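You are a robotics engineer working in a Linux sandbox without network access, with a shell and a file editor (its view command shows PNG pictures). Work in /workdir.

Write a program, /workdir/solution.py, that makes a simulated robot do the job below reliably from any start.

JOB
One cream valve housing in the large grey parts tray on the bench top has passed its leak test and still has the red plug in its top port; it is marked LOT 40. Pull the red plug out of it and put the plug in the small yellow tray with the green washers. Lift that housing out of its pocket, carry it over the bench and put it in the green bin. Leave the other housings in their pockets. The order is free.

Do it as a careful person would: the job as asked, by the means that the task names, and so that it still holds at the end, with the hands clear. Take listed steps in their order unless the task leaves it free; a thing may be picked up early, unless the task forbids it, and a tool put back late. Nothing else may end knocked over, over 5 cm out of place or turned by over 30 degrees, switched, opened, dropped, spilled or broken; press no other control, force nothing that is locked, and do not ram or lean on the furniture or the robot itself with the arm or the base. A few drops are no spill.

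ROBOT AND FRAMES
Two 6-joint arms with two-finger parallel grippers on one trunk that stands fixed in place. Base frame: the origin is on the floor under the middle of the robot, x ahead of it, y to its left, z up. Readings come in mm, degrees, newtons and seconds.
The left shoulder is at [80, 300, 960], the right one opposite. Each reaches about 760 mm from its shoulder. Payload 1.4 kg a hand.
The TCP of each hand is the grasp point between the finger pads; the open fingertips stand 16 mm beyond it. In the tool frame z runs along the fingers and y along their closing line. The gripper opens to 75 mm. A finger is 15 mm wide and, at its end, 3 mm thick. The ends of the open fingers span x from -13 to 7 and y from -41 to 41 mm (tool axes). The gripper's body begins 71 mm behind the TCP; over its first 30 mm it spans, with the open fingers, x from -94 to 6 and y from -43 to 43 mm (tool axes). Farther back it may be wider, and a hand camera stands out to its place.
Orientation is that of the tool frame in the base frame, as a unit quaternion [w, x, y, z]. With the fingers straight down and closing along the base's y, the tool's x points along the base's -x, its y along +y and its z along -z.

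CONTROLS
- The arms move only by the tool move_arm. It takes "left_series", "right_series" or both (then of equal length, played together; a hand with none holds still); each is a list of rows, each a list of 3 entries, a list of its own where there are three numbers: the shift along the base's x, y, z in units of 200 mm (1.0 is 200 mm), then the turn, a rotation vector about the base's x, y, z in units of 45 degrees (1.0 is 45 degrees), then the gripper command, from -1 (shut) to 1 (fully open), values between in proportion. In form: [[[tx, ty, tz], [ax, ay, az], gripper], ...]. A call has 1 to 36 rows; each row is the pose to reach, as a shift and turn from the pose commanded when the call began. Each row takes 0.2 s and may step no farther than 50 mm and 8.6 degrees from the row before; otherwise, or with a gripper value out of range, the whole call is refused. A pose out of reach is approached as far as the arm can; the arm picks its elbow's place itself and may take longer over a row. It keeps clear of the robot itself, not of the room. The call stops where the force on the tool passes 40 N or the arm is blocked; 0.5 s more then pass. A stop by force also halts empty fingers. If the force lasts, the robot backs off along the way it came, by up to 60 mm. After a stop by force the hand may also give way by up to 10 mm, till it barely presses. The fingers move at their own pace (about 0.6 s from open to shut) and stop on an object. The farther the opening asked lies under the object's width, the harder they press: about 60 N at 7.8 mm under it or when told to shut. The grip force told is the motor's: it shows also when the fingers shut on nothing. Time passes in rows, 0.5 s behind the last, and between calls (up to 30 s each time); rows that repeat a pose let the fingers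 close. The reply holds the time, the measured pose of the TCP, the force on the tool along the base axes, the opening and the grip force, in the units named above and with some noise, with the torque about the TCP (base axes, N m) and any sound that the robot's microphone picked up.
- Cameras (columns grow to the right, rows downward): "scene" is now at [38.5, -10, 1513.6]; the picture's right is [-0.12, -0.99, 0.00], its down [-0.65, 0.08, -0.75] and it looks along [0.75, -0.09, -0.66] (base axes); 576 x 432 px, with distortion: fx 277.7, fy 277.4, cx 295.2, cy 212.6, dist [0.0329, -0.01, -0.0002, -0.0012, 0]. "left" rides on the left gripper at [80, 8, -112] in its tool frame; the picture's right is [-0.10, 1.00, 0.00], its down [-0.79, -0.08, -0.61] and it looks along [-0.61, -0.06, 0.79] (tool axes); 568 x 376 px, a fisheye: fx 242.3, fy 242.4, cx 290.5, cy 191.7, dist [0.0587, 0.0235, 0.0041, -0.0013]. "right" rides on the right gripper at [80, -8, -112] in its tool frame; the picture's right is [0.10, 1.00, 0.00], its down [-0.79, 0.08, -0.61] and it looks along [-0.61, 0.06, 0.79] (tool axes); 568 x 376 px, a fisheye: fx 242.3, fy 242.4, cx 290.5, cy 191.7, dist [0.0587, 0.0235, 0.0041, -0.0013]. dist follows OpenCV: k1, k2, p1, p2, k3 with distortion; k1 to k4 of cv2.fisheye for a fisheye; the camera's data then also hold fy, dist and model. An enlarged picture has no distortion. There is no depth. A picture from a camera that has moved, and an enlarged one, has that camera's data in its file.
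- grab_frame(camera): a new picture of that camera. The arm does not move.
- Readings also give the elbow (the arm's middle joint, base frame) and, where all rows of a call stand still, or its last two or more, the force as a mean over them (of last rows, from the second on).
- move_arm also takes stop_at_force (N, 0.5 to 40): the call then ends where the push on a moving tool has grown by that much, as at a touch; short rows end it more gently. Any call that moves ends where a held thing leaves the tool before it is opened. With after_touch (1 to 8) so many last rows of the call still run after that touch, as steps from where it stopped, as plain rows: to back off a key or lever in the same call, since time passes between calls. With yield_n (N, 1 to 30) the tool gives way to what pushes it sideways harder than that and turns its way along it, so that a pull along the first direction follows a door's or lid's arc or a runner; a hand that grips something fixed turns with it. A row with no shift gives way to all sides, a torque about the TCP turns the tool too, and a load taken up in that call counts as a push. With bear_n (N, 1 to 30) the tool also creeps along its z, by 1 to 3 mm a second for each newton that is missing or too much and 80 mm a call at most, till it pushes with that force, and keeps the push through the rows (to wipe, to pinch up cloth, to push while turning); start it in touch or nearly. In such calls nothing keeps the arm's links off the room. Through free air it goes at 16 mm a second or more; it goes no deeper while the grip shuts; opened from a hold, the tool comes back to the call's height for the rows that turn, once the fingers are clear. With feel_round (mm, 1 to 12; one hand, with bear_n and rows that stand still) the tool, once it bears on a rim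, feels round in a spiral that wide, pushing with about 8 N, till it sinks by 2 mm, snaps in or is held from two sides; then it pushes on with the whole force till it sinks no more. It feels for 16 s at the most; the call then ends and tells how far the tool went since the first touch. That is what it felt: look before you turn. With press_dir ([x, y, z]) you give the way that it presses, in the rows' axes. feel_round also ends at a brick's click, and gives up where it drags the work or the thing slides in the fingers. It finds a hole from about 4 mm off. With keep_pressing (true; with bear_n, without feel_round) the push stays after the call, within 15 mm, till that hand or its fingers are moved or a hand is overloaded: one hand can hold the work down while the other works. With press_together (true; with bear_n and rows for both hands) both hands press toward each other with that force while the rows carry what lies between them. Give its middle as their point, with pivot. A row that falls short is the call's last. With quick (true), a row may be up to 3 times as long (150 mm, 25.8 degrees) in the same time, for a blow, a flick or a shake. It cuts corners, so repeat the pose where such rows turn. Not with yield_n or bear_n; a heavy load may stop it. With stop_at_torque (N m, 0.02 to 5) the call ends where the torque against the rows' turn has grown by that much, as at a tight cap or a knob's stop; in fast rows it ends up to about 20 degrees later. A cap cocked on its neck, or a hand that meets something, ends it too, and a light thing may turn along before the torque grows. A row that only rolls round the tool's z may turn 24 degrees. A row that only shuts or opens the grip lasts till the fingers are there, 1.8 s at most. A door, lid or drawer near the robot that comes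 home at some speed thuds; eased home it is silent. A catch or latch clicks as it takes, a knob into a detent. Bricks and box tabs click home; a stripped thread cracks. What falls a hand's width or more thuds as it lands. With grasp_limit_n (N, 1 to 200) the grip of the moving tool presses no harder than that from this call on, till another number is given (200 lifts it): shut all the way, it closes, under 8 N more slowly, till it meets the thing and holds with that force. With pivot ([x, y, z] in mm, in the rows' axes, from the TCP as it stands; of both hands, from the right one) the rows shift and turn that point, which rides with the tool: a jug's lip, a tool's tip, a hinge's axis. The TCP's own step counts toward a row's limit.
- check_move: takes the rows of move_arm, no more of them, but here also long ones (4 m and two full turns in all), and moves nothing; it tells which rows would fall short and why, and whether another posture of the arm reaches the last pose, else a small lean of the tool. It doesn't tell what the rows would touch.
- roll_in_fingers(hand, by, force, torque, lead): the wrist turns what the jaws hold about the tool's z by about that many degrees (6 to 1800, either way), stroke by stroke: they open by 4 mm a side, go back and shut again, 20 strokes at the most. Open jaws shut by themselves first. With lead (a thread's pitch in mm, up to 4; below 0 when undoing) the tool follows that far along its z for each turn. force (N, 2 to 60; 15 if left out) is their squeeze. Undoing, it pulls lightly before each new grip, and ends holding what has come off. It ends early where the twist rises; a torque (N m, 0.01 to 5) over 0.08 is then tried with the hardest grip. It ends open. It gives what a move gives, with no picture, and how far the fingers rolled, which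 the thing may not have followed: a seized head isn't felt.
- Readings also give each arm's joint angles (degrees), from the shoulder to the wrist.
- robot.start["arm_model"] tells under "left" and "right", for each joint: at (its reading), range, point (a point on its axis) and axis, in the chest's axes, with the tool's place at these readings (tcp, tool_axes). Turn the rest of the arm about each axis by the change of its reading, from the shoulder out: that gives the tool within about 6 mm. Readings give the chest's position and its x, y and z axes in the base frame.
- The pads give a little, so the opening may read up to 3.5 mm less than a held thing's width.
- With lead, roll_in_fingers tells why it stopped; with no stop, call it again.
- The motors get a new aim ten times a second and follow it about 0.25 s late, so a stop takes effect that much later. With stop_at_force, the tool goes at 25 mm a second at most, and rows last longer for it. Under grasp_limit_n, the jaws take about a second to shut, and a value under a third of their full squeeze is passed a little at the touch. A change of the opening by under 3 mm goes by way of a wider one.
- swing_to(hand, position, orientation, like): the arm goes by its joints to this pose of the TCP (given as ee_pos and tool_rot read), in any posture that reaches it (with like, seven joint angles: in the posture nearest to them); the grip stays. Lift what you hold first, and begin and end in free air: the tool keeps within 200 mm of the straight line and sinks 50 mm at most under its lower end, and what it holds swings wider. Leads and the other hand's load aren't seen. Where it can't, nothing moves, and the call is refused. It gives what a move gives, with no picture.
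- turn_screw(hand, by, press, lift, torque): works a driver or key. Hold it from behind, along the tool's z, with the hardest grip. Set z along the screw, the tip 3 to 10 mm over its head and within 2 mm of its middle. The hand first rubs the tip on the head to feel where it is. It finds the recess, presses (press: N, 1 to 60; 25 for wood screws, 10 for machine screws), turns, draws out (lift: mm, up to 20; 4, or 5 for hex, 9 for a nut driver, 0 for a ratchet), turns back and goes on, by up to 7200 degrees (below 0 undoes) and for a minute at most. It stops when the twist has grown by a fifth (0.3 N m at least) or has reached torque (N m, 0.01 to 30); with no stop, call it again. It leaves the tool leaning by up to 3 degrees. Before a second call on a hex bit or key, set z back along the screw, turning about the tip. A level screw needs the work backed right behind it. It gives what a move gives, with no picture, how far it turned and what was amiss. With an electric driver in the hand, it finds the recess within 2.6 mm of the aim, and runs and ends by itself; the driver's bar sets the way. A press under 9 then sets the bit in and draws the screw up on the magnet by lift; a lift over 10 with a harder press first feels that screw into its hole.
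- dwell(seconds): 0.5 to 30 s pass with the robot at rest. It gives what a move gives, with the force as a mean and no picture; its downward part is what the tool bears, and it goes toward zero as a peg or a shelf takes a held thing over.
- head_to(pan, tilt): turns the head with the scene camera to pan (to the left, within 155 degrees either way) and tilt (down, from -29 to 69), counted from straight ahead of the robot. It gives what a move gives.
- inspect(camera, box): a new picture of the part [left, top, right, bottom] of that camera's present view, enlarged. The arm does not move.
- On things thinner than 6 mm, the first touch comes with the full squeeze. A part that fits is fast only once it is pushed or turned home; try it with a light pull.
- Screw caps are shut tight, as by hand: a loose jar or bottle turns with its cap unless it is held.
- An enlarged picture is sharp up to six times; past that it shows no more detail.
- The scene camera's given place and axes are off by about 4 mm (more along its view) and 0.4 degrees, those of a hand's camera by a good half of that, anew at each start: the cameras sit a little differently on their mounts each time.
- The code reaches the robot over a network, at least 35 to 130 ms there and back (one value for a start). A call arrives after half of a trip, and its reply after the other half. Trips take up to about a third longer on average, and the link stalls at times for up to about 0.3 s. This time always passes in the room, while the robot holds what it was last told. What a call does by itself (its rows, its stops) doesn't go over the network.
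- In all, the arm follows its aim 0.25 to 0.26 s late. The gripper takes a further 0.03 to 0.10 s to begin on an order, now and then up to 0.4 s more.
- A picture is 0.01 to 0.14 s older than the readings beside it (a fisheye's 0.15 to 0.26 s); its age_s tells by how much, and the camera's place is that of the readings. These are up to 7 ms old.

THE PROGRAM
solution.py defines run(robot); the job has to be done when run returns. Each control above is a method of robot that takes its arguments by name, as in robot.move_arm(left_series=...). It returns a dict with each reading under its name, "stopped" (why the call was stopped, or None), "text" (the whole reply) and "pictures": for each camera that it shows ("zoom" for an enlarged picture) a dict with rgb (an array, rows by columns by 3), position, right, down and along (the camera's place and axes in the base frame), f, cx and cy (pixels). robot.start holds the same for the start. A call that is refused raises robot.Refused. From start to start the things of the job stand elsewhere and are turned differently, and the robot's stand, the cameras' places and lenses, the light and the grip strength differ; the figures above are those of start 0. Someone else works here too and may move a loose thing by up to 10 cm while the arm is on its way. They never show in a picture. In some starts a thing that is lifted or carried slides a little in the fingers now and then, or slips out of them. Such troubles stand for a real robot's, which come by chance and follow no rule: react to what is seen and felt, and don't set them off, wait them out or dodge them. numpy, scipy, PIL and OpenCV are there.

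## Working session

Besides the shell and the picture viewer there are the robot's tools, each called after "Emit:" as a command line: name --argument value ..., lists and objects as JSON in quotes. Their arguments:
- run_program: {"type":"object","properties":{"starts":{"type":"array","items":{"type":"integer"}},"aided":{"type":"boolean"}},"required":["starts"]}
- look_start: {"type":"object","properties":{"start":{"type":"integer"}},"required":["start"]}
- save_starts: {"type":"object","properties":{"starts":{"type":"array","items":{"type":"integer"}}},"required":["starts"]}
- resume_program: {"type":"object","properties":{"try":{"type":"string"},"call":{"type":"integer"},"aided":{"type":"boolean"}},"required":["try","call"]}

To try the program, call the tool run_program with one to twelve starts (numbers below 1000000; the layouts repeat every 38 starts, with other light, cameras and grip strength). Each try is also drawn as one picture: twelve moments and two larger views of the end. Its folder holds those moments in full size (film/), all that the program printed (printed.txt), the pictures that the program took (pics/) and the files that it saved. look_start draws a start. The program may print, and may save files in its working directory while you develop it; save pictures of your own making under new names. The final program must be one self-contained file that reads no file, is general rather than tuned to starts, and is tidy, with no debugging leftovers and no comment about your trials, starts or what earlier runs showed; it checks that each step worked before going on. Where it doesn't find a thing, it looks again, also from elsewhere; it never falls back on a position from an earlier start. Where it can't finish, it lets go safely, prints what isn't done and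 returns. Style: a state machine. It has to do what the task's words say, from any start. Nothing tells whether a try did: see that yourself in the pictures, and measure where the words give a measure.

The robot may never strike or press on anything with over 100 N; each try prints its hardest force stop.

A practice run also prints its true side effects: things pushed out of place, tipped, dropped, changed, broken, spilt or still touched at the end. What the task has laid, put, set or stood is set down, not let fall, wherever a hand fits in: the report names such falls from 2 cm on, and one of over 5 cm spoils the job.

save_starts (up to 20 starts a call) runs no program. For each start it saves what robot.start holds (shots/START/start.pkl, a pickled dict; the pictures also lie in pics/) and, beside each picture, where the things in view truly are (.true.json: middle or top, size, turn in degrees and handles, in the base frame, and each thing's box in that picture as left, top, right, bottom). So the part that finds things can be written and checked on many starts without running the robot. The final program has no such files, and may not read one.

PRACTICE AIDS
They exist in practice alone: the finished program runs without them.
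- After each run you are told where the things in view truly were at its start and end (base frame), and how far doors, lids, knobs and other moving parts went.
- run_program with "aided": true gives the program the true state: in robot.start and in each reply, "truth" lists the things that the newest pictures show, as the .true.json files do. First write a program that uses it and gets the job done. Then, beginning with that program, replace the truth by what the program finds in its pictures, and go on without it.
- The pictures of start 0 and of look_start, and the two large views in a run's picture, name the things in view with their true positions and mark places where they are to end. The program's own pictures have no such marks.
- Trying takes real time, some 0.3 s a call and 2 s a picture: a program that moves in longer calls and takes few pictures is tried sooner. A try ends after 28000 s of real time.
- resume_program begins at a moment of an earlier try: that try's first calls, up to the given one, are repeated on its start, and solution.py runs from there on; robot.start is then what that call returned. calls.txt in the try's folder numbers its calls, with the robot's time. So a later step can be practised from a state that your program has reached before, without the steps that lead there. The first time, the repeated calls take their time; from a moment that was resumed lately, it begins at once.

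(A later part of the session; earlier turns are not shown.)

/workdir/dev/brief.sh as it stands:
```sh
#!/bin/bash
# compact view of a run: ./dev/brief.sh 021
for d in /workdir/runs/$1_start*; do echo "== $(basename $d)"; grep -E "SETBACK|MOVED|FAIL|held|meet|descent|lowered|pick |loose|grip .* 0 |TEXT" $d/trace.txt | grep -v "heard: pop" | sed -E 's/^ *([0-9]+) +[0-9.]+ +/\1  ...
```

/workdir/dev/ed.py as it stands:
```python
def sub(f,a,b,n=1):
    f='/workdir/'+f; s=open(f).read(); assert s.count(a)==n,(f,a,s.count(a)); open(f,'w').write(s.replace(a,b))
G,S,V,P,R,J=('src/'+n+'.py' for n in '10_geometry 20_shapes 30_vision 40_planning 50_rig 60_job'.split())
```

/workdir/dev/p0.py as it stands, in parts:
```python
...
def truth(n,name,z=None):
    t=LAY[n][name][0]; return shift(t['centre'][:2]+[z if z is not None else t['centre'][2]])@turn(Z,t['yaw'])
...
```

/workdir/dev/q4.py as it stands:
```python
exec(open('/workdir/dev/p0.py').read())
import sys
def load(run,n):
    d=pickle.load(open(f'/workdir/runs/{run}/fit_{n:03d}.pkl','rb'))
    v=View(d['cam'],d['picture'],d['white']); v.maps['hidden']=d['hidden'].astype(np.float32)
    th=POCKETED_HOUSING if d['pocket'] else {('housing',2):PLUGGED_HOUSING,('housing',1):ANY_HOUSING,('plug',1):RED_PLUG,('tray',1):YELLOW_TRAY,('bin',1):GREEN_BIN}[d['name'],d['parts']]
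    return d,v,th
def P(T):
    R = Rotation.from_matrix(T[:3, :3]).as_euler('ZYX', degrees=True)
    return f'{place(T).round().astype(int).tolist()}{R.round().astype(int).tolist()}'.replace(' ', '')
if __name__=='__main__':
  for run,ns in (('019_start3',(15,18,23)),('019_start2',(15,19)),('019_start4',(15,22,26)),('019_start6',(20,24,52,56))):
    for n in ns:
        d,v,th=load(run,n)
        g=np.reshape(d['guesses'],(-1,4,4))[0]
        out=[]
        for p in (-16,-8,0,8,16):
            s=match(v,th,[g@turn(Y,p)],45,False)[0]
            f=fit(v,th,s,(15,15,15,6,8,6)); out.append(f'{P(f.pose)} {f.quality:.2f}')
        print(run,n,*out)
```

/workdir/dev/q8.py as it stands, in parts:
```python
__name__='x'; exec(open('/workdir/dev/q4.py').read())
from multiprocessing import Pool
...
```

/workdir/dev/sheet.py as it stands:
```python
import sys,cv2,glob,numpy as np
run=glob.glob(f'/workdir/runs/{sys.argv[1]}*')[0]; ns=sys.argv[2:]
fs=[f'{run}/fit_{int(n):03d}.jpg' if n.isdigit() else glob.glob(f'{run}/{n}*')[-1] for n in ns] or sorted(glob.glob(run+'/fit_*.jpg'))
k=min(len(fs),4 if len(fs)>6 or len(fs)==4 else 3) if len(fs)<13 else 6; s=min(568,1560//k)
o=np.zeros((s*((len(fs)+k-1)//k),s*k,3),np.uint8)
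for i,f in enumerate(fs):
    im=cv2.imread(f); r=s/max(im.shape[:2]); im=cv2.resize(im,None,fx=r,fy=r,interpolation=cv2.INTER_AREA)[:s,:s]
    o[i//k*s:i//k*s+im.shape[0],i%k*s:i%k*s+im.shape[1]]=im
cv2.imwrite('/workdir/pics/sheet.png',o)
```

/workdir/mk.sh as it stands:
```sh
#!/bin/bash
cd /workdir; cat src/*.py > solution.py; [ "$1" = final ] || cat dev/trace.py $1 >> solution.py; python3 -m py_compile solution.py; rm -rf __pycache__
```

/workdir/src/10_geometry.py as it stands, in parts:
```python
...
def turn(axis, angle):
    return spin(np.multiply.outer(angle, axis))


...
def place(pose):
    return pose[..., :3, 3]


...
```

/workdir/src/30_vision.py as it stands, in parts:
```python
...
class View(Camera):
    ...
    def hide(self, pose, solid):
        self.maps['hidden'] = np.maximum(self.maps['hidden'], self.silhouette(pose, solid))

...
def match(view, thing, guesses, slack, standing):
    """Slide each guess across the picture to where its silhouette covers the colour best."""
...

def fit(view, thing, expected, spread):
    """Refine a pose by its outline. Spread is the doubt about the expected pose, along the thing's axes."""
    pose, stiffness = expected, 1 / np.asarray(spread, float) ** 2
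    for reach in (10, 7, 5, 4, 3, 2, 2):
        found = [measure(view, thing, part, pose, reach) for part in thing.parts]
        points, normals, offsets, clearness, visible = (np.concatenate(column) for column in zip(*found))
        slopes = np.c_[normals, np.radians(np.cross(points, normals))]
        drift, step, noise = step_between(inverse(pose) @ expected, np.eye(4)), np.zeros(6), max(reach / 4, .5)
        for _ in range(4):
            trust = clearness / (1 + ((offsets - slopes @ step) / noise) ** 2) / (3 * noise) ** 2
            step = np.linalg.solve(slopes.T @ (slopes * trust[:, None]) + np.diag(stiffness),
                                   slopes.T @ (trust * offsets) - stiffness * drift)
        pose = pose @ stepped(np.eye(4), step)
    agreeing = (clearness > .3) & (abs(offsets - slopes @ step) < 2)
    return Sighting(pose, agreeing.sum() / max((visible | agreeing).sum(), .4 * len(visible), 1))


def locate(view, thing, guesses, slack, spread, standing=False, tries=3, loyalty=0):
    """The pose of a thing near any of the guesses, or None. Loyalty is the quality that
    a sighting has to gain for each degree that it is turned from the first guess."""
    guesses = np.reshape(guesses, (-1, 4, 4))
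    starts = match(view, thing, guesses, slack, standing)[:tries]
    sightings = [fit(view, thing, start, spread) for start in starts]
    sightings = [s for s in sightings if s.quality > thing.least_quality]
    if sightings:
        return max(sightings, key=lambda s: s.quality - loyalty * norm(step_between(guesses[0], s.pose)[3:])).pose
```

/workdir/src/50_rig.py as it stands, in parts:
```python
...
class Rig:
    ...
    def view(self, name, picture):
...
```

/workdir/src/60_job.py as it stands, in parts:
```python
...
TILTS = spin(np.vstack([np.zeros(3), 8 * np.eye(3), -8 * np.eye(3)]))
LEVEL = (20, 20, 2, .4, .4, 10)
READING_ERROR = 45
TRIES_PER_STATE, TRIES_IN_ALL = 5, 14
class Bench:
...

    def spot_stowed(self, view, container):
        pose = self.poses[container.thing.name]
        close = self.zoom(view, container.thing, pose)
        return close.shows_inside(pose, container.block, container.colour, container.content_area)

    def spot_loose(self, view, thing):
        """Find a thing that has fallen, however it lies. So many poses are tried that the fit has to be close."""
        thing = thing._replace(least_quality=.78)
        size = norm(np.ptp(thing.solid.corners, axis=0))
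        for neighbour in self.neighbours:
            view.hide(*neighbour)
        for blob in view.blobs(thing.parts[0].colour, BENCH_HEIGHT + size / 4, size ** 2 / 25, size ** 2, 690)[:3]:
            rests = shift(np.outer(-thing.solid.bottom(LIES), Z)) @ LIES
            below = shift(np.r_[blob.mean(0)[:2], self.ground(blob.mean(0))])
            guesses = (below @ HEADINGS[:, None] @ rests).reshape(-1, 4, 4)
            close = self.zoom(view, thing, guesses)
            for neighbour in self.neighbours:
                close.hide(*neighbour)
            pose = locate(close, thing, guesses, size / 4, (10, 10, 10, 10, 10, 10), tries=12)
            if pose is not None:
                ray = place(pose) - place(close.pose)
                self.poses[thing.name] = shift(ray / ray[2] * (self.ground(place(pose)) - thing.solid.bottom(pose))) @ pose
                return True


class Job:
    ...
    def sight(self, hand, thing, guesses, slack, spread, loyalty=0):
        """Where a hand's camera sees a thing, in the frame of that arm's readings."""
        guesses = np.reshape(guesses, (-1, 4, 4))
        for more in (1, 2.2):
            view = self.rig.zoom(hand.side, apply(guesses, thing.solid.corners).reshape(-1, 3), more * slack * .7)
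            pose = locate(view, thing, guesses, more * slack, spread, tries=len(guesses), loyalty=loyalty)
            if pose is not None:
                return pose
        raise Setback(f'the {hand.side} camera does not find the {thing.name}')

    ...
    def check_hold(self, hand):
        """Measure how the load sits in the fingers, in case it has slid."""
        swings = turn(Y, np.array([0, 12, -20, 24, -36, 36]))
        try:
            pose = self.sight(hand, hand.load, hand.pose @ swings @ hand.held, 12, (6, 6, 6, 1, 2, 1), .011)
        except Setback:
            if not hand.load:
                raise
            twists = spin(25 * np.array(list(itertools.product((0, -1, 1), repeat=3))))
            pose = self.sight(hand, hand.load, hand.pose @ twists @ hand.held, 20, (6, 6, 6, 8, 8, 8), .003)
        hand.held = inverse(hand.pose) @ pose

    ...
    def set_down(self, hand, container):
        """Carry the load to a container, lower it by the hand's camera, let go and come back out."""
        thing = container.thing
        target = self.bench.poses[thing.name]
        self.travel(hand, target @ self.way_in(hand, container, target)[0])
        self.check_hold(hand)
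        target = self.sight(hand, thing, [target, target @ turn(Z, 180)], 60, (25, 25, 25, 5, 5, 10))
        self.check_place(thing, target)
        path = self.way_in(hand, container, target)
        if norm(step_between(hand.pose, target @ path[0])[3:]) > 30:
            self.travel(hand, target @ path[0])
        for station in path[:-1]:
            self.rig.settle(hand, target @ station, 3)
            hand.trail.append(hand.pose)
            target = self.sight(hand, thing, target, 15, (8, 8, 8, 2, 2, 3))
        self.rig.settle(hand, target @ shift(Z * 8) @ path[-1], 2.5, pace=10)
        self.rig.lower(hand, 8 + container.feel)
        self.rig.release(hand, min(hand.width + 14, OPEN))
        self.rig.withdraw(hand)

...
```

Emit:
run_program --starts '[3,14,15,16,17,18]' --aided true

```text
start 3: the program ran to its end; ended at 143 s after 149 calls; force stops 0; side effects: none; picture: runs/021_start3/film.png
truly, at the start (base frame, mm): valve housing middle [476.0, 163.0, 960.0], turned 0.0 degrees; red port plug middle [471.0, 163.0, 993.0], turned 0.0 degrees; yellow small parts tray middle [479.0, 5.0, 912.0], turned -11.0 degrees; green parts bin middle [482.0, -191.0, 962.0], turned -92.0 degrees; valve housing middle [476.0, 373.0, 960.0], turned 0.0 degrees; parts tray middle [525.0, 320.0, 911.0], turned 90.0 degrees; top spares drawer middle [517.0, -363.0, 762.0], slid to 0.0 (shut 0.0, open 400.0); valve housing middle [476.0, 478.0, 960.0], turned 0.0 degrees; fibre sealing washer middle [454.0, 31.0, 905.0], turned -11.0 degrees; top tool drawer middle [517.0, 82.0, 762.0], slid to 0.0 (shut 0.0, open 400.0); fibre sealing washer middle [445.0, -7.0, 908.0], turned -11.0 degrees; fibre sealing washer middle [474.0, -2.0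, 905.0], turned -11.0 degrees; fibre sealing washer middle [512.0, 16.0, 908.0], turned -11.0 degrees; rubber stamp middle [650.0, -385.0, 939.0], turned -90.0 degrees; second spares drawer middle [511.0, -363.0, 589.0], slid to 0.0 (shut 0.0, open 400.0); fibre sealing washer middle [503.0, -23.0, 905.0], turned -11.0 degrees
truly, at the end (base frame, mm): valve housing middle [494.0, -189.0, 955.0], turned -168.0 degrees; red port plug middle [482.0, 14.0, 918.0], turned -68.0 degrees; yellow small parts tray middle [479.0, 5.0, 912.0], turned -11.0 degrees; green parts bin middle [482.0, -191.0, 962.0], turned -92.0 degrees; valve housing middle [476.0, 478.0, 960.0], turned 0.0 degrees; valve housing middle [476.0, 373.0, 960.0], turned 0.0 degrees; parts tray middle [525.0, 320.0, 911.0], turned 90.0 degrees; rubber stamp middle [650.0, -385.0, 939.0], turned -90.0 degrees; ink pad middle [695.0, -520.0, 908.0], turned -90.0 degrees
truly, parts that move: top spares drawer slides from 0 (shut) to 400 (open) mm: 0 at the start, 0 to 0 on the way, 0 at the end; top tool drawer slides from 0 (shut) to 400 (open) mm: 0 at the start, 0 to 0 on the way, 0 at the end; second spares drawer slides from 0 (shut) to 400 (open) mm: 0 at the start, 0 to 0 on the way, 0 at the end; second tool drawer slides from 0 (shut) to 400 (open) mm: 0 at the start, 0 to 0 on the way, 0 at the end
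Done: plug in the tray, housing in the bin

start 14: the program ran to its end; ended at 173 s after 185 calls; force stops 0; side effects: none; picture: runs/021_start14/film.png
truly, at the start (base frame, mm): valve housing middle [526.0, 113.0, 960.0], turned 0.0 degrees; red port plug middle [521.0, 113.0, 993.0], turned 0.0 degrees; yellow small parts tray middle [612.0, -36.0, 912.0], turned 164.0 degrees; green parts bin middle [500.0, -310.0, 962.0], turned -164.0 degrees; valve housing middle [526.0, 323.0, 960.0], turned 0.0 degrees; valve housing middle [526.0, 428.0, 960.0], turned 0.0 degrees; parts tray middle [575.0, 270.0, 911.0], turned 90.0 degrees; top spares drawer middle [567.0, -413.0, 762.0], slid to 0.0 (shut 0.0, open 400.0); top tool drawer middle [567.0, 32.0, 762.0], slid to 0.0 (shut 0.0, open 400.0); second spares drawer middle [561.0, -413.0, 589.0], slid to 0.0 (shut 0.0, open 400.0); rubber stamp middle [700.0, -435.0, 939.0], turned -90.0 degrees; fibre sealing washer middle [590.0, -6.0, 905.0], turned 164.0 degrees; fibre sealing washer middle [579.0, -44.0, 908.0], turned 164.0 degrees
truly, at the end (base frame, mm): valve housing middle [496.0, -306.0, 955.0], turned 101.0 degrees; red port plug middle [612.0, -31.0, 920.0], turned -82.0 degrees; yellow small parts tray middle [612.0, -36.0, 912.0], turned 164.0 degrees; green parts bin middle [500.0, -310.0, 962.0], turned -164.0 degrees; valve housing middle [526.0, 428.0, 960.0], turned 0.0 degrees; valve housing middle [526.0, 323.0, 960.0], turned 0.0 degrees; parts tray middle [575.0, 270.0, 911.0], turned 90.0 degrees
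truly, parts that move: top spares drawer slides from 0 (shut) to 400 (open) mm: 0 at the start, 0 to 0 on the way, 0 at the end; top tool drawer slides from 0 (shut) to 400 (open) mm: 0 at the start, 0 to 0 on the way, 0 at the end; second spares drawer slides from 0 (shut) to 400 (open) mm: 0 at the start, 0 to 0 on the way, 0 at the end; second tool drawer slides from 0 (shut) to 400 (open) mm: 0 at the start, 0 to 0 on the way, 0 at the end; parts scale tare button slides from 0 (shut) to 2 (open) mm: -0 at the start, -0 to -0 on the way, -0 at the end
Done: plug in the tray, housing in the bin

start 15: the program ran to its end; ended at 157 s after 167 calls; force stops 0; side effects: none; picture: runs/021_start15/film.png
truly, at the start (base frame, mm): valve housing middle [526.0, 163.0, 960.0], turned 0.0 degrees; red port plug middle [521.0, 163.0, 993.0], turned 0.0 degrees; yellow small parts tray middle [539.0, -1.0, 912.0], turned -125.0 degrees; green parts bin middle [501.0, -247.0, 962.0], turned 134.0 degrees; valve housing middle [526.0, 373.0, 960.0], turned 0.0 degrees; parts tray middle [575.0, 320.0, 911.0], turned 90.0 degrees; valve housing middle [526.0, 478.0, 960.0], turned 0.0 degrees; top spares drawer middle [567.0, -363.0, 762.0], slid to 0.0 (shut 0.0, open 400.0); fibre sealing washer middle [542.0, 35.0, 908.0], turned -125.0 degrees; top tool drawer middle [567.0, 82.0, 762.0], slid to 0.0 (shut 0.0, open 400.0); fibre sealing washer middle [504.0, -12.0, 905.0], turned -125.0 degrees; fibre sealing washer middle [535.0, 7.0, 905.0], turned -125.0 degrees; fibre sealing washer middle [573.0, 11.0, 905.0], turned -125.0 degrees; second spares drawer middle [561.0, -363.0, 589.0], slid to 0.0 (shut 0.0, open 400.0); fibre sealing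 washer middle [536.0, -35.0, 908.0], turned -125.0 degrees; rubber stamp middle [700.0, -385.0, 939.0], turned -90.0 degrees
truly, at the end (base frame, mm): valve housing middle [508.0, -237.0, 955.0], turned -125.0 degrees; red port plug middle [533.0, -9.0, 919.0], turned -46.0 degrees; yellow small parts tray middle [539.0, -1.0, 912.0], turned -125.0 degrees; green parts bin middle [501.0, -247.0, 962.0], turned 134.0 degrees; valve housing middle [526.0, 478.0, 960.0], turned 0.0 degrees; valve housing middle [525.0, 373.0, 960.0], turned 0.0 degrees; parts tray middle [574.0, 320.0, 911.0], turned 90.0 degrees
truly, parts that move: top spares drawer slides from 0 (shut) to 400 (open) mm: 0 at the start, 0 to 0 on the way, 0 at the end; top tool drawer slides from 0 (shut) to 400 (open) mm: 0 at the start, 0 to 0 on the way, 0 at the end; second spares drawer slides from 0 (shut) to 400 (open) mm: 0 at the start, 0 to 0 on the way, 0 at the end; second tool drawer slides from 0 (shut) to 400 (open) mm: 0 at the start, 0 to 0 on the way, 0 at the end; parts scale tare button slides from 0 (shut) to 2 (open) mm: -0 at the start, -0 to -0 on the way, -0 at the end
Done: plug in the tray, housing in the bin

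start 16: the program ran to its end; ended at 140 s after 146 calls; force stops 0; side effects: none; picture: runs/021_start16/film.png
truly, at the start (base frame, mm): valve housing middle [526.0, 213.0, 960.0], turned 0.0 degrees; red port plug middle [521.0, 213.0, 993.0], turned 0.0 degrees; yellow small parts tray middle [490.0, 65.0, 912.0], turned -3.0 degrees; green parts bin middle [518.0, -211.0, 962.0], turned 10.0 degrees; valve housing middle [526.0, 423.0, 960.0], turned 0.0 degrees; fibre sealing washer middle [461.0, 87.0, 905.0], turned -3.0 degrees; parts tray middle [575.0, 370.0, 911.0], turned 90.0 degrees; top spares drawer middle [567.0, -313.0, 762.0], slid to 0.0 (shut 0.0, open 400.0); fibre sealing washer middle [455.0, 47.0, 905.0], turned -3.0 degrees; fibre sealing washer middle [458.0, 49.0, 908.0], turned -3.0 degrees; fibre sealing washer middle [486.0, 57.0, 905.0], turned -3.0 degrees; fibre sealing washer middle [521.0, 80.0, 908.0], turned -3.0 degrees; valve housing middle [526.0, 528.0, 960.0], turned 0.0 degrees; fibre sealing washer middle [518.0, 41.0, 905.0], turned -3.0 degrees; top tool drawer middle [567.0, 132.0, 762.0], slid to 0.0 (shut 0.0, open 400.0); second spares drawer middle [561.0, -313.0, 589.0], slid to 0.0 (shut 0.0, open 400.0)
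truly, at the end (base frame, mm): valve housing middle [530.0, -206.0, 955.0], turned -100.0 degrees; red port plug middle [484.0, 65.0, 920.0], turned -52.0 degrees; yellow small parts tray middle [490.0, 65.0, 912.0], turned -3.0 degrees; green parts bin middle [518.0, -211.0, 962.0], turned 10.0 degrees; valve housing middle [526.0, 528.0, 960.0], turned 0.0 degrees; valve housing middle [526.0, 423.0, 960.0], turned 0.0 degrees; parts tray middle [575.0, 370.0, 911.0], turned 90.0 degrees
truly, parts that move: top spares drawer slides from 0 (shut) to 400 (open) mm: 0 at the start, 0 to 0 on the way, 0 at the end; top tool drawer slides from 0 (shut) to 400 (open) mm: 0 at the start, 0 to 0 on the way, 0 at the end; second spares drawer slides from 0 (shut) to 400 (open) mm: 0 at the start, 0 to 0 on the way, 0 at the end; second tool drawer slides from 0 (shut) to 400 (open) mm: 0 at the start, 0 to 0 on the way, 0 at the end; parts scale tare button slides from 0 (shut) to 2 (open) mm: -0 at the start, -0 to -0 on the way, -0 at the end
Done: plug in the tray, housing in the bin

start 17: the program ran to its end; ended at 184 s after 188 calls; force stops 0; side effects: none; picture: runs/021_start17/film.png
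truly, at the start (base frame, mm): valve housing middle [476.0, 163.0, 960.0], turned 0.0 degrees; red port plug middle [471.0, 163.0, 993.0], turned 0.0 degrees; yellow small parts tray middle [456.0, -32.0, 912.0], turned 74.0 degrees; green parts bin middle [428.0, -243.0, 962.0], turned 9.0 degrees; valve housing middle [476.0, 373.0, 960.0], turned 0.0 degrees; parts tray middle [525.0, 320.0, 911.0], turned 90.0 degrees; valve housing middle [476.0, 478.0, 960.0], turned 0.0 degrees; fibre sealing washer middle [447.0, 5.0, 905.0], turned 74.0 degrees; fibre sealing washer middle [448.0, 1.0, 908.0], turned 74.0 degrees; fibre sealing washer middle [486.0, -10.0, 905.0], turned 74.0 degrees; fibre sealing washer middle [463.0, -38.0, 905.0], turned 74.0 degrees; fibre sealing washer middle [428.0, -55.0, 905.0], turned 74.0 degrees; top spares drawer middle [517.0, -363.0, 762.0], slid to 0.0 (shut 0.0, open 400.0); top tool drawer middle [517.0, 82.0, 762.0], slid to 0.0 (shut 0.0, open 400.0); fibre sealing washer middle [465.0, -67.0, 908.0], turned 74.0 degrees; rubber stamp middle [650.0, -385.0, 939.0], turned -90.0 degrees
truly, at the end (base frame, mm): valve housing middle [438.0, -234.0, 955.0], turned -99.0 degrees; red port plug middle [463.0, -19.0, 919.0], turned -68.0 degrees; yellow small parts tray middle [456.0, -32.0, 912.0], turned 74.0 degrees; green parts bin middle [428.0, -243.0, 962.0], turned 9.0 degrees; valve housing middle [476.0, 478.0, 960.0], turned 0.0 degrees; valve housing middle [475.0, 373.0, 960.0], turned 0.0 degrees; parts tray middle [525.0, 320.0, 911.0], turned 90.0 degrees; rubber stamp middle [650.0, -385.0, 939.0], turned -90.0 degrees
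truly, parts that move: top spares drawer slides from 0 (shut) to 400 (open) mm: 0 at the start, 0 to 0 on the way, 0 at the end; top tool drawer slides from 0 (shut) to 400 (open) mm: 0 at the start, 0 to 0 on the way, 0 at the end; second tool drawer slides from 0 (shut) to 400 (open) mm: 0 at the start, 0 to 0 on the way, 0 at the end; parts scale tare button slides from 0 (shut) to 2 (open) mm: -0 at the start, -0 to -0 on the way, -0 at the end
stow_housing: the right camera does not find the bin
Done: plug in the tray, housing in the bin

start 18: the program ran to its end; ended at 161 s after 166 calls; force stops 0; side effects: none; picture: runs/021_start18/film.png
truly, at the start (base frame, mm): valve housing middle [526.0, 163.0, 960.0], turned 0.0 degrees; red port plug middle [521.0, 163.0, 993.0], turned 0.0 degrees; yellow small parts tray middle [579.0, -4.0, 912.0], turned 142.0 degrees; green parts bin middle [533.0, -230.0, 962.0], turned -100.0 degrees; valve housing middle [526.0, 373.0, 960.0], turned 0.0 degrees; parts tray middle [575.0, 320.0, 911.0], turned 90.0 degrees; valve housing middle [526.0, 478.0, 960.0], turned 0.0 degrees; top spares drawer middle [567.0, -363.0, 762.0], slid to 0.0 (shut 0.0, open 400.0); fibre sealing washer middle [541.0, 1.0, 905.0], turned 142.0 degrees; fibre sealing washer middle [545.0, 1.0, 908.0], turned 142.0 degrees; fibre sealing washer middle [590.0, -39.0, 905.0], turned 142.0 degrees; top tool drawer middle [567.0, 82.0, 762.0], slid to 0.0 (shut 0.0, open 400.0); fibre sealing washer middle [587.0, 0.0, 905.0], turned 142.0 degrees; fibre sealing washer middle [570.0, 32.0, 905.0], turned 142.0 degrees; fibre sealing washer middle [615.0, -9.0, 908.0], turned 142.0 degrees; second spares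 drawer middle [561.0, -363.0, 589.0], slid to 0.0 (shut 0.0, open 400.0)
truly, at the end (base frame, mm): valve housing middle [546.0, -233.0, 955.0], turned 169.0 degrees; red port plug middle [583.0, -1.0, 920.0], turned -93.0 degrees; yellow small parts tray middle [579.0, -4.0, 912.0], turned 142.0 degrees; green parts bin middle [533.0, -230.0, 962.0], turned -100.0 degrees; valve housing middle [525.0, 478.0, 960.0], turned 0.0 degrees; valve housing middle [525.0, 373.0, 960.0], turned 0.0 degrees; parts tray middle [574.0, 320.0, 911.0], turned 90.0 degrees
truly, parts that move: top spares drawer slides from 0 (shut) to 400 (open) mm: 0 at the start, 0 to 0 on the way, 0 at the end; top tool drawer slides from 0 (shut) to 400 (open) mm: 0 at the start, 0 to 0 on the way, 0 at the end; second spares drawer slides from 0 (shut) to 400 (open) mm: 0 at the start, 0 to 0 on the way, 0 at the end; second tool drawer slides from 0 (shut) to 400 (open) mm: 0 at the start, 0 to 0 on the way, 0 at the end; parts scale tare button slides from 0 (shut) to 2 (open) mm: -0 at the start, -0 to -0 on the way, -0 at the end
Done: plug in the tray, housing in the bin
```

```bash
cd /workdir; dev/brief.sh 021 60 | sed 's/11 pick left [^|]*|//'; grep -A22 "STATE stow_housing" runs/021_start17/trace.txt | cut -c1-170 | head -24
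```

```text
== 021_start14
9 see scene bin FAIL [501,-293,897][-160,0,0] [0.56, 0.47, 0|12 see scene bin FAIL [497,-292,897][-161,0,0] [0.58, 0.49, |18 pick left 8.8 [-54,0,17][180,68,180] 75|31 grip left 0 37.4|34 held left [-55,1,18][-180,68,-179] 37.4|36 held left [-56,1,19][-179,68,-179] 37.4|37 meet right 36.4|61 grip right 0 2.8|71 held right [-4,-11,15][-90,63,180] 2.8|72 descent 21.3|75 held right [-4,-14,12][-91,74,178] 2.8|77 descent 21.4|99 lowered 9.2 of 8|108 see scene bin FAIL [497,-294,899][-164,0,0] [0.56, 0.47,|111 see scene bin FAIL [493,-292,899][-164,0,0] [0.59, 0.48,|119 held left [-55,2,18][-179,69,-178] 37.3|120 meet right 45.6|133 grip right 0 27.2|138 held right [58,-2,33][0,30,180] 27.0|138 descent 18.4|142 held right [59,-3,33][0,29,180] 26.9|144 descent 22.6|165 lowered 2.7 of 20|174 see scene bin FAIL [501,-294,897][-160,0,0] [0.56, 0.54,|177 see scene bin FAIL [496,-292,898][-160,0,0] [0.58, 0.49,|
== 021_start15
30 grip left 0 38.1|33 held left [-60,1,15][178,69,178] 37.6|35 held left [-63,0,15][175,70,176] 37.6|36 meet right 44.6|56 grip right 0 2.7|67 held right [2,-11,16][-92,62,178] 2.7|67 descent 22.6|70 held right [1,-11,14][-96,74,174] 2.7|72 descent 20.9|89 lowered 7.3 of 8|102 held left [-58,0,14][173,71,174] 37.3|103 meet right 45.0|124 grip right 0 26.7|129 held right [44,1,39][0,10,179] 26.9|129 descent 21.5|132 held right [60,0,28][0,32,179] 26.9|134 descent 21.1|154 lowered 7.5 of 20|
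== 021_start16
22 grip left 0 37.6|25 held left [-57,0,16][178,68,178] 37.6|27 held left [-57,0,16][178,68,178] 37.6|28 meet right 39.1|45 grip right 0 2.9|56 held right [2,-8,15][-91,50,179] 2.9|56 descent 19.4|59 held right [2,-8,15][-91,51,179] 2.9|61 descent 19.9|74 lowered 7.7 of 8|87 held left [-54,2,18][177,69,176] 37.7|89 meet right 42.5|102 grip right 0 31.3|107 held right [63,1,30][1,33,-180] 31.3|107 descent 17.1|110 held right [65,2,31][0,34,180] 31.3|112 descent 17.6|133 lowered 14.7 of 20|
== 021_start17
25 grip left 0 37.8|28 held left [-57,1,18][179,68,180] 37.7|30 held left [-57,2,18][179,68,180] 37.7|31 meet right 37.1|48 grip right 0 2.7|58 held right [0,-12,15][-91,63,179] 2.7|59 descent 18.8|62 held right [0,-16,11][-93,74,177] 2.7|64 descent 21.0|82 lowered 7.4 of 8|95 held left [-56,2,18][179,67,179] 37.4|96 meet right 45.7|115 grip right 0 31.0|120 held right [58,2,35][0,31,-180] 31.0|120 descent 20.1|123 held right [56,1,33][0,30,-180] 31.0|125 descent 18.6|136 see right bin FAIL [429,-238,899][9,0,-1] [0.73] 0.73 d |138 see right bin FAIL [429,-238,899][9,0,-1] [0.73] 0.73 d |138 SETBACK in stow_housing the right camera does not find t|148 descent 18.6|151 held right [56,1,33][1,30,-180] 31.0|153 descent 18.9|175 lowered 13.9 of 20|
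== 021_start18
26 grip left 0 38.2|29 held left [-57,2,14][178,67,177] 37.5|31 held left [-57,2,14][176,68,176] 37.5|32 meet right 37.3|51 grip right 0 2.7|59 held right [1,-12,16][-91,62,179] 2.7|60 descent 19.3|63 held right [1,-11,14][-94,74,176] 2.7|65 descent 20.0|83 lowered 9.5 of 8|96 held left [-57,2,14][175,67,175] 37.5|97 meet right 45.1|124 grip right 0 27.0|129 held right [60,3,38][0,30,180] 26.9|129 descent 20.7|132 held right [58,2,39][0,29,-180] 26.9|134 descent 22.6|153 lowered 2.2 of 20|
== 021_start3
24 grip left 0 37.7|27 held left [-47,-3,12][179,67,179] 37.7|29 held left [-46,-4,12][178,67,178] 37.7|30 meet right 21.3|47 grip right 0 2.9|54 held right [2,1,17][-90,25,179] 2.9|54 descent 19.8|57 held right [2,2,16][-91,25,179] 2.9|59 descent 19.8|77 lowered 6.3 of 8|90 held left [-45,-3,12][178,67,178] 37.9|91 meet right 44.7|106 grip right 0 31.2|111 held right [58,2,34][0,30,-180] 31.2|111 descent 19.1|114 held right [59,2,34][1,30,-179] 31.2|116 descent 20.5|136 lowered 6.6 of 20|
120  120.4 STATE stow_housing
120  120.4   descent 20.1 [11,1,58][-91,-9,12]
121  125.6   travel right [398,-295,1178][-67,10,-135] [0, -3, 3, 0, 0, 0]
123  126.6   see right housing OK [420,-248,1147][-89,-11,45] [0.79, 0.75, 0.53, 0.59] 0.79 d [-1, -2, 2, 0, 0, 0] ([421.0, -249.0, 1145.0], -90.0, 45)
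123  126.6   held right [56,1,33][0,30,-180] 31.0
125  127.9   see right bin OK [426,-244,899][9,1,-1] [0.93, 0.67] 0.93 d [-5, -1, -3, -1, 1, 0] ([428.0, -243.0, 962.0], 9.0, 0)
125  127.9   descent 18.6 [-1,-1,62][-96,-16,11]
129  131.6   see right bin OK [428,-243,900][9,1,0] [0.99] 0.99 d [3, 1, 1, 1, 0, 0] ([428.0, -243.0, 962.0], 9.0, 0)
133  135.2   see right bin OK [427,-243,900][9,2,0] [0.96] 0.96 d [-1, 0, 0, 0, 1, 0] ([428.0, -243.0, 962.0], 9.0, 0)
136  137.9   see right bin FAIL [429,-238,899][9,0,-1] [0.73] 0.73 d [2, 5, 0, -1, -2, 0] ([428.0, -243.0, 962.0], 9.0, 0)
138  139.1   see right bin FAIL [429,-238,899][9,0,-1] [0.73] 0.73 d [2, 5, 0, -1, -2, 0] ([428.0, -243.0, 962.0], 9.0, 0)
138  139.1 SETBACK in stow_housing the right camera does not find the bin
138  139.1 STATE recover
141  142.9 STATE survey
142  146.9   travel right [411,-474,1035][176,30,-179] [0, 2, 8, -2, 1, -1]
144  146.9   see scene tray OK [463,-30,898][74,0,0] [0.81, 0.81, 0.81, 0.81] 0.81 d [3, 1, -2, 0, 0, 74] ([456.0, -32.0, 912.0], 74.0, 0)
146  146.9   see scene bin OK [430,-243,902][8,0,0] [0.95, 0.95, 0.88, 0.88] 0.95 d [-7, 2, 2, 0, 0, 8] ([428.0, -243.0, 962.0], 9.0, 0)
148  146.9   stowed? plug True
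148  146.9 STATE stow_housing
148  146.9   descent 18.6 [10,-2,58][-90,-9,11]
149  152.1   travel right [382,-292,1176][-66,8,-130] [2, -6, -4, 1, 2, 0]
151  153.2   see right housing OK [407,-247,1140][-90,-11,49] [0.8, 0.75, 0.55, 0.63] 0.8 d [0, 0, 1, 0, 0, 0] ([408.0, -249.0, 1137.0], -91.0, 50)
151  153.2   held right [56,1,33][1,30,-180] 31.0
153  154.4   see right bin OK [426,-237,901][9,1,2] [0.85, 0.71] 0.85 d [-4, 6, 0, 2, 2, 1] ([428.0, -243.0, 962.0], 9.0, 0)
```

```bash
cd /workdir && python3 dev/sheet.py 021_start14 9 12 15 && cp pics/sheet.png pics/a.png && python3 dev/sheet.py 021_start17 125 136 62 && cp pics/sheet.png pics/b.png && python3 dev/sheet.py 021_start15 129 132 102 && python3 -c "
import cv2,numpy as np
cv2.imwrite('/workdir/pics/sheet.png',cv2.resize(np.vstack([cv2.imread('/workdir/pics/'+n+'.png') for n in ('a','b','sheet')]),None,fx=.85,fy=.85,interpolation=cv2.INTER_AREA))"
```

```text
(no output)
```

View /workdir/pics/sheet.png

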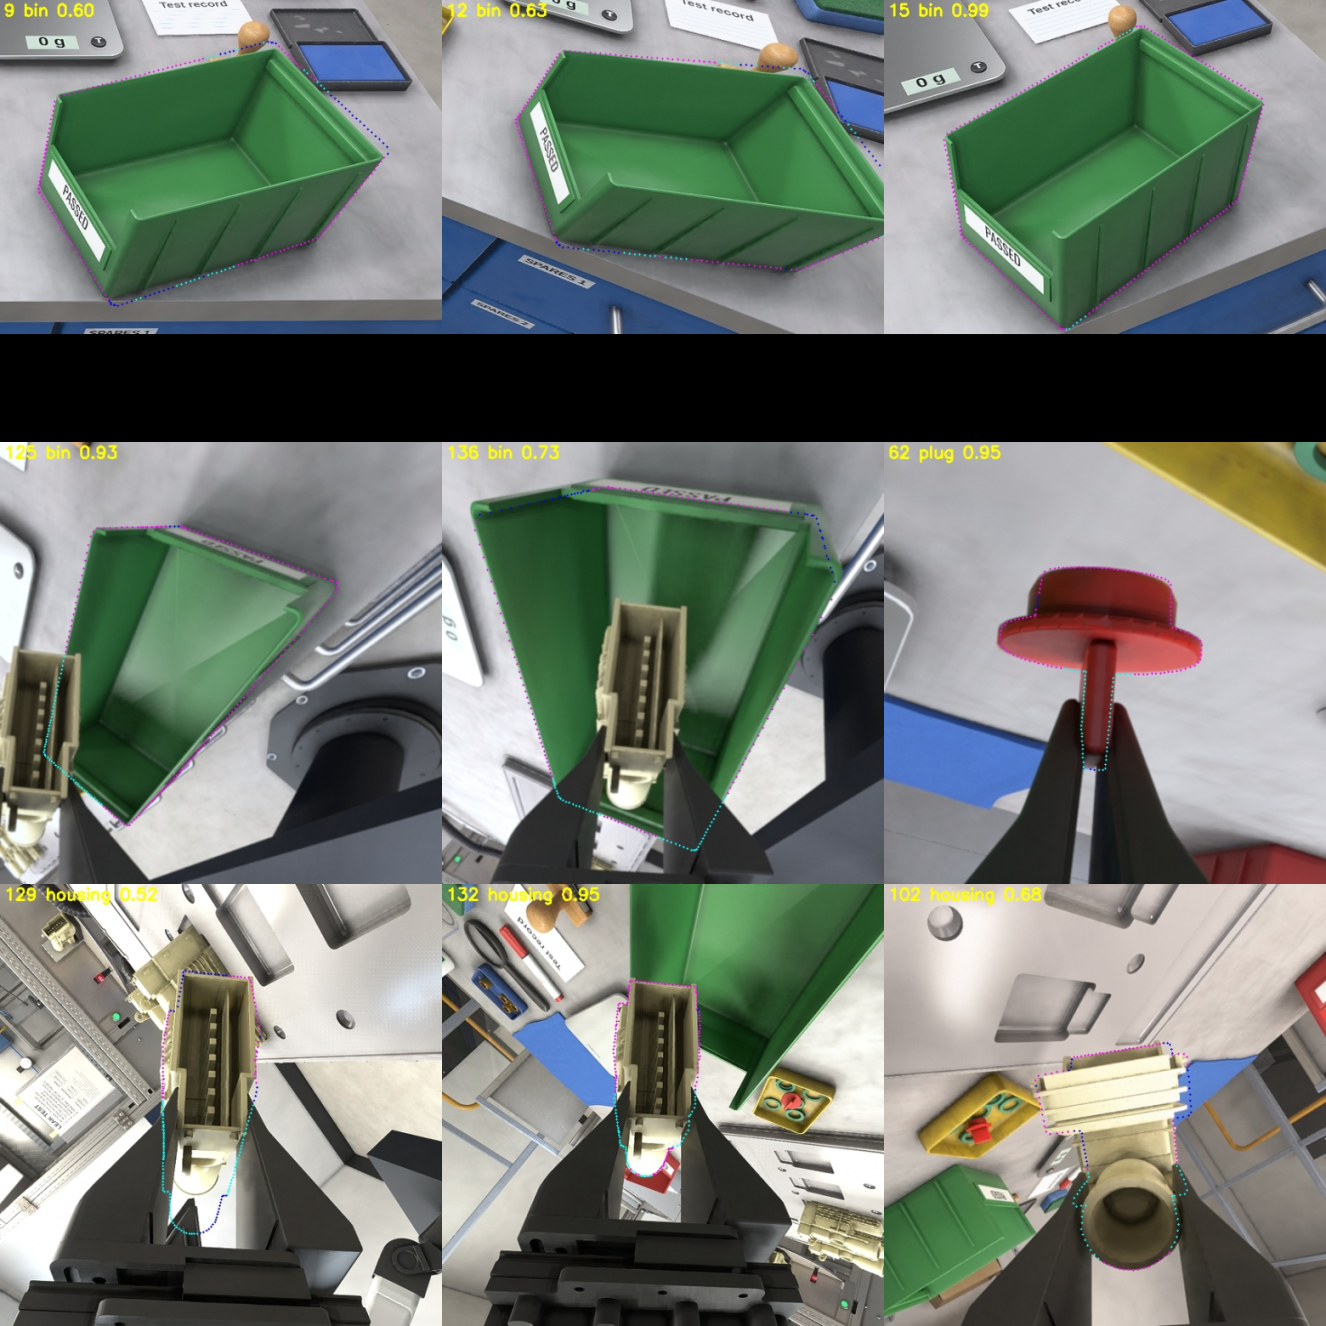

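```bash
cd /workdir && cat > dev/q9.py <<'E'
__name__='x'; exec(open('/workdir/dev/q4.py').read())
src=open('/workdir/src/30_vision.py').read()
fsrc=src[src.index('def fit('):src.index('def locate(')]
np.set_printoptions(precision=2)
res=[]
for f in sorted(glob.glob('/workdir/runs/02[01]*/fit_*.pkl')):
    run,n=f.split('/')[-2],int(f[-7:-4])
    d=pickle.load(open(f,'rb'))
    if d['cam']!='scene' or d['name']!='bin' or n>20: continue
    d,v,th=load(run,n); st=match(v,th,np.reshape(d['guesses'],(-1,4,4)),60,True)[:4]; row=[]
    for reaches,z in (('(10, 7',2),('(10, 7',6),('(20, 14, 10, 7',2),('(20, 14, 10, 7',6)):
        exec(fsrc.replace('(10, 7',reaches))
        b=max((fit(v,th,s,(20,20,z,.4,.4,10)) for s in st),key=lambda s:s.quality)
        row.append(f'{b.quality:.2f} {(place(b.pose)-truth(int(run.split("start")[1]),"green parts bin",900)[:3,3]).round().astype(int)}')
    print(run,n,*row,sep=' | ')
E
python3 dev/q9.py
```

```text
020_start10 | 9 | 0.87 [-7 -2 -1] | 0.87 [-7 -2 -1] | 0.87 [-7 -2 -1] | 0.87 [-7 -2 -1]
020_start11 | 9 | 0.82 [ 0 -5  6] | 0.97 [-2 -5  8] | 0.82 [ 0 -5  6] | 0.97 [-2 -5  8]
020_start12 | 9 | 1.00 [-4 -7  2] | 1.00 [-4 -6  2] | 1.00 [-4 -7  2] | 1.00 [-4 -6  2]
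020_start13 | 9 | 0.99 [ 0 -4 -8] | 0.98 [  1  -5 -10] | 0.99 [ 0 -4 -8] | 0.98 [  1  -5 -10]
020_start3 | 9 | 0.97 [-3 -3 -1] | 0.97 [-3 -3 -2] | 0.97 [-3 -3 -1] | 0.97 [-3 -3 -2]
020_start9 | 9 | 0.99 [-1 -9  2] | 0.99 [-2 -9  3] | 0.99 [-1 -9  2] | 0.99 [-2 -9  3]
021_start14 | 9 | 0.60 [ 1 17 -3] | 1.00 [ 10  13 -14] | 0.64 [ 2 16 -3] | 1.00 [ 10  13 -14]
021_start14 | 12 | 0.63 [-3 18 -3] | 1.00 [  6  13 -14] | 0.70 [-3 18 -3] | 1.00 [  6  13 -14]
021_start14 | 15 | 0.99 [11 12 -9] | 1.00 [ 14  11 -12] | 0.99 [11 12 -9] | 1.00 [ 14  11 -12]
021_start15 | 9 | 0.96 [ 2 -2 -1] | 0.95 [ 2 -2 -1] | 0.96 [ 2 -2 -1] | 0.95 [ 2 -2 -1]
021_start16 | 9 | 0.96 [6 4 3] | 0.96 [6 4 3] | 0.96 [6 4 3] | 0.96 [6 4 3]
021_start17 | 9 | 0.94 [3 0 2] | 0.94 [2 0 2] | 0.94 [3 0 2] | 0.94 [2 0 2]
021_start18 | 9 | 0.94 [ 3 -2  4] | 0.95 [ 2 -1  5] | 0.94 [ 3 -2  4] | 0.95 [ 2 -1  5]
021_start3 | 9 | 0.97 [-3 -3 -1] | 0.97 [-3 -3 -2] | 0.97 [-3 -3 -1] | 0.97 [-3 -3 -2]
```

```bash
cd /workdir && python3 - <<'E'
exec(open('/workdir/dev/ed.py').read())
sub(J,"LEVEL = (20, 20, 2, .4, .4, 10)\nREADING_ERROR = 45","LEVEL = (20, 20, 8, .5, .5, 10)\nREADING_ERROR = 50")
sub(J,'''            pose = locate(view, thing, guesses, more * slack''','''            if thing.name == 'housing':
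                self.bench.hide_neighbours(view)
            pose = locate(view, thing, guesses, more * slack''')
sub(J,'''        for neighbour in self.neighbours:
            view.hide(*neighbour)
        for blob''','''        self.hide_neighbours(view)
        for blob''')
sub(J,'''            for neighbour in self.neighbours:
                close.hide(*neighbour)
''','''            self.hide_neighbours(close)
''')
sub(J,'''    def spot_stowed(self''','''    def hide_neighbours(self, view):
        for neighbour in self.neighbours:
            view.hide(*neighbour)

    def spot_stowed(self''')
sub(J,'''        swings = turn(Y, np.array([0, 12, -20, 24, -36, 36]))
        try:
            pose = self.sight(hand, hand.load, hand''','''        load, swings = hand.load._replace(least_quality=.58), turn(Y, np.array([0, 12, -20, 24, -36, 36]))
        try:
            pose = self.sight(hand, load, hand''')
sub(J,"pose = self.sight(hand, hand.load, hand.pose @ twists","pose = self.sight(hand, load, hand.pose @ twists")
sub(J,"target = self.sight(hand, thing, target, 15, (8, 8, 8, 2, 2, 3))","target = self.sight(hand, thing._replace(least_quality=.55), target, 15, (8, 8, 8, 2, 2, 3))")
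E
./mk.sh
```

```text
(no output)
```

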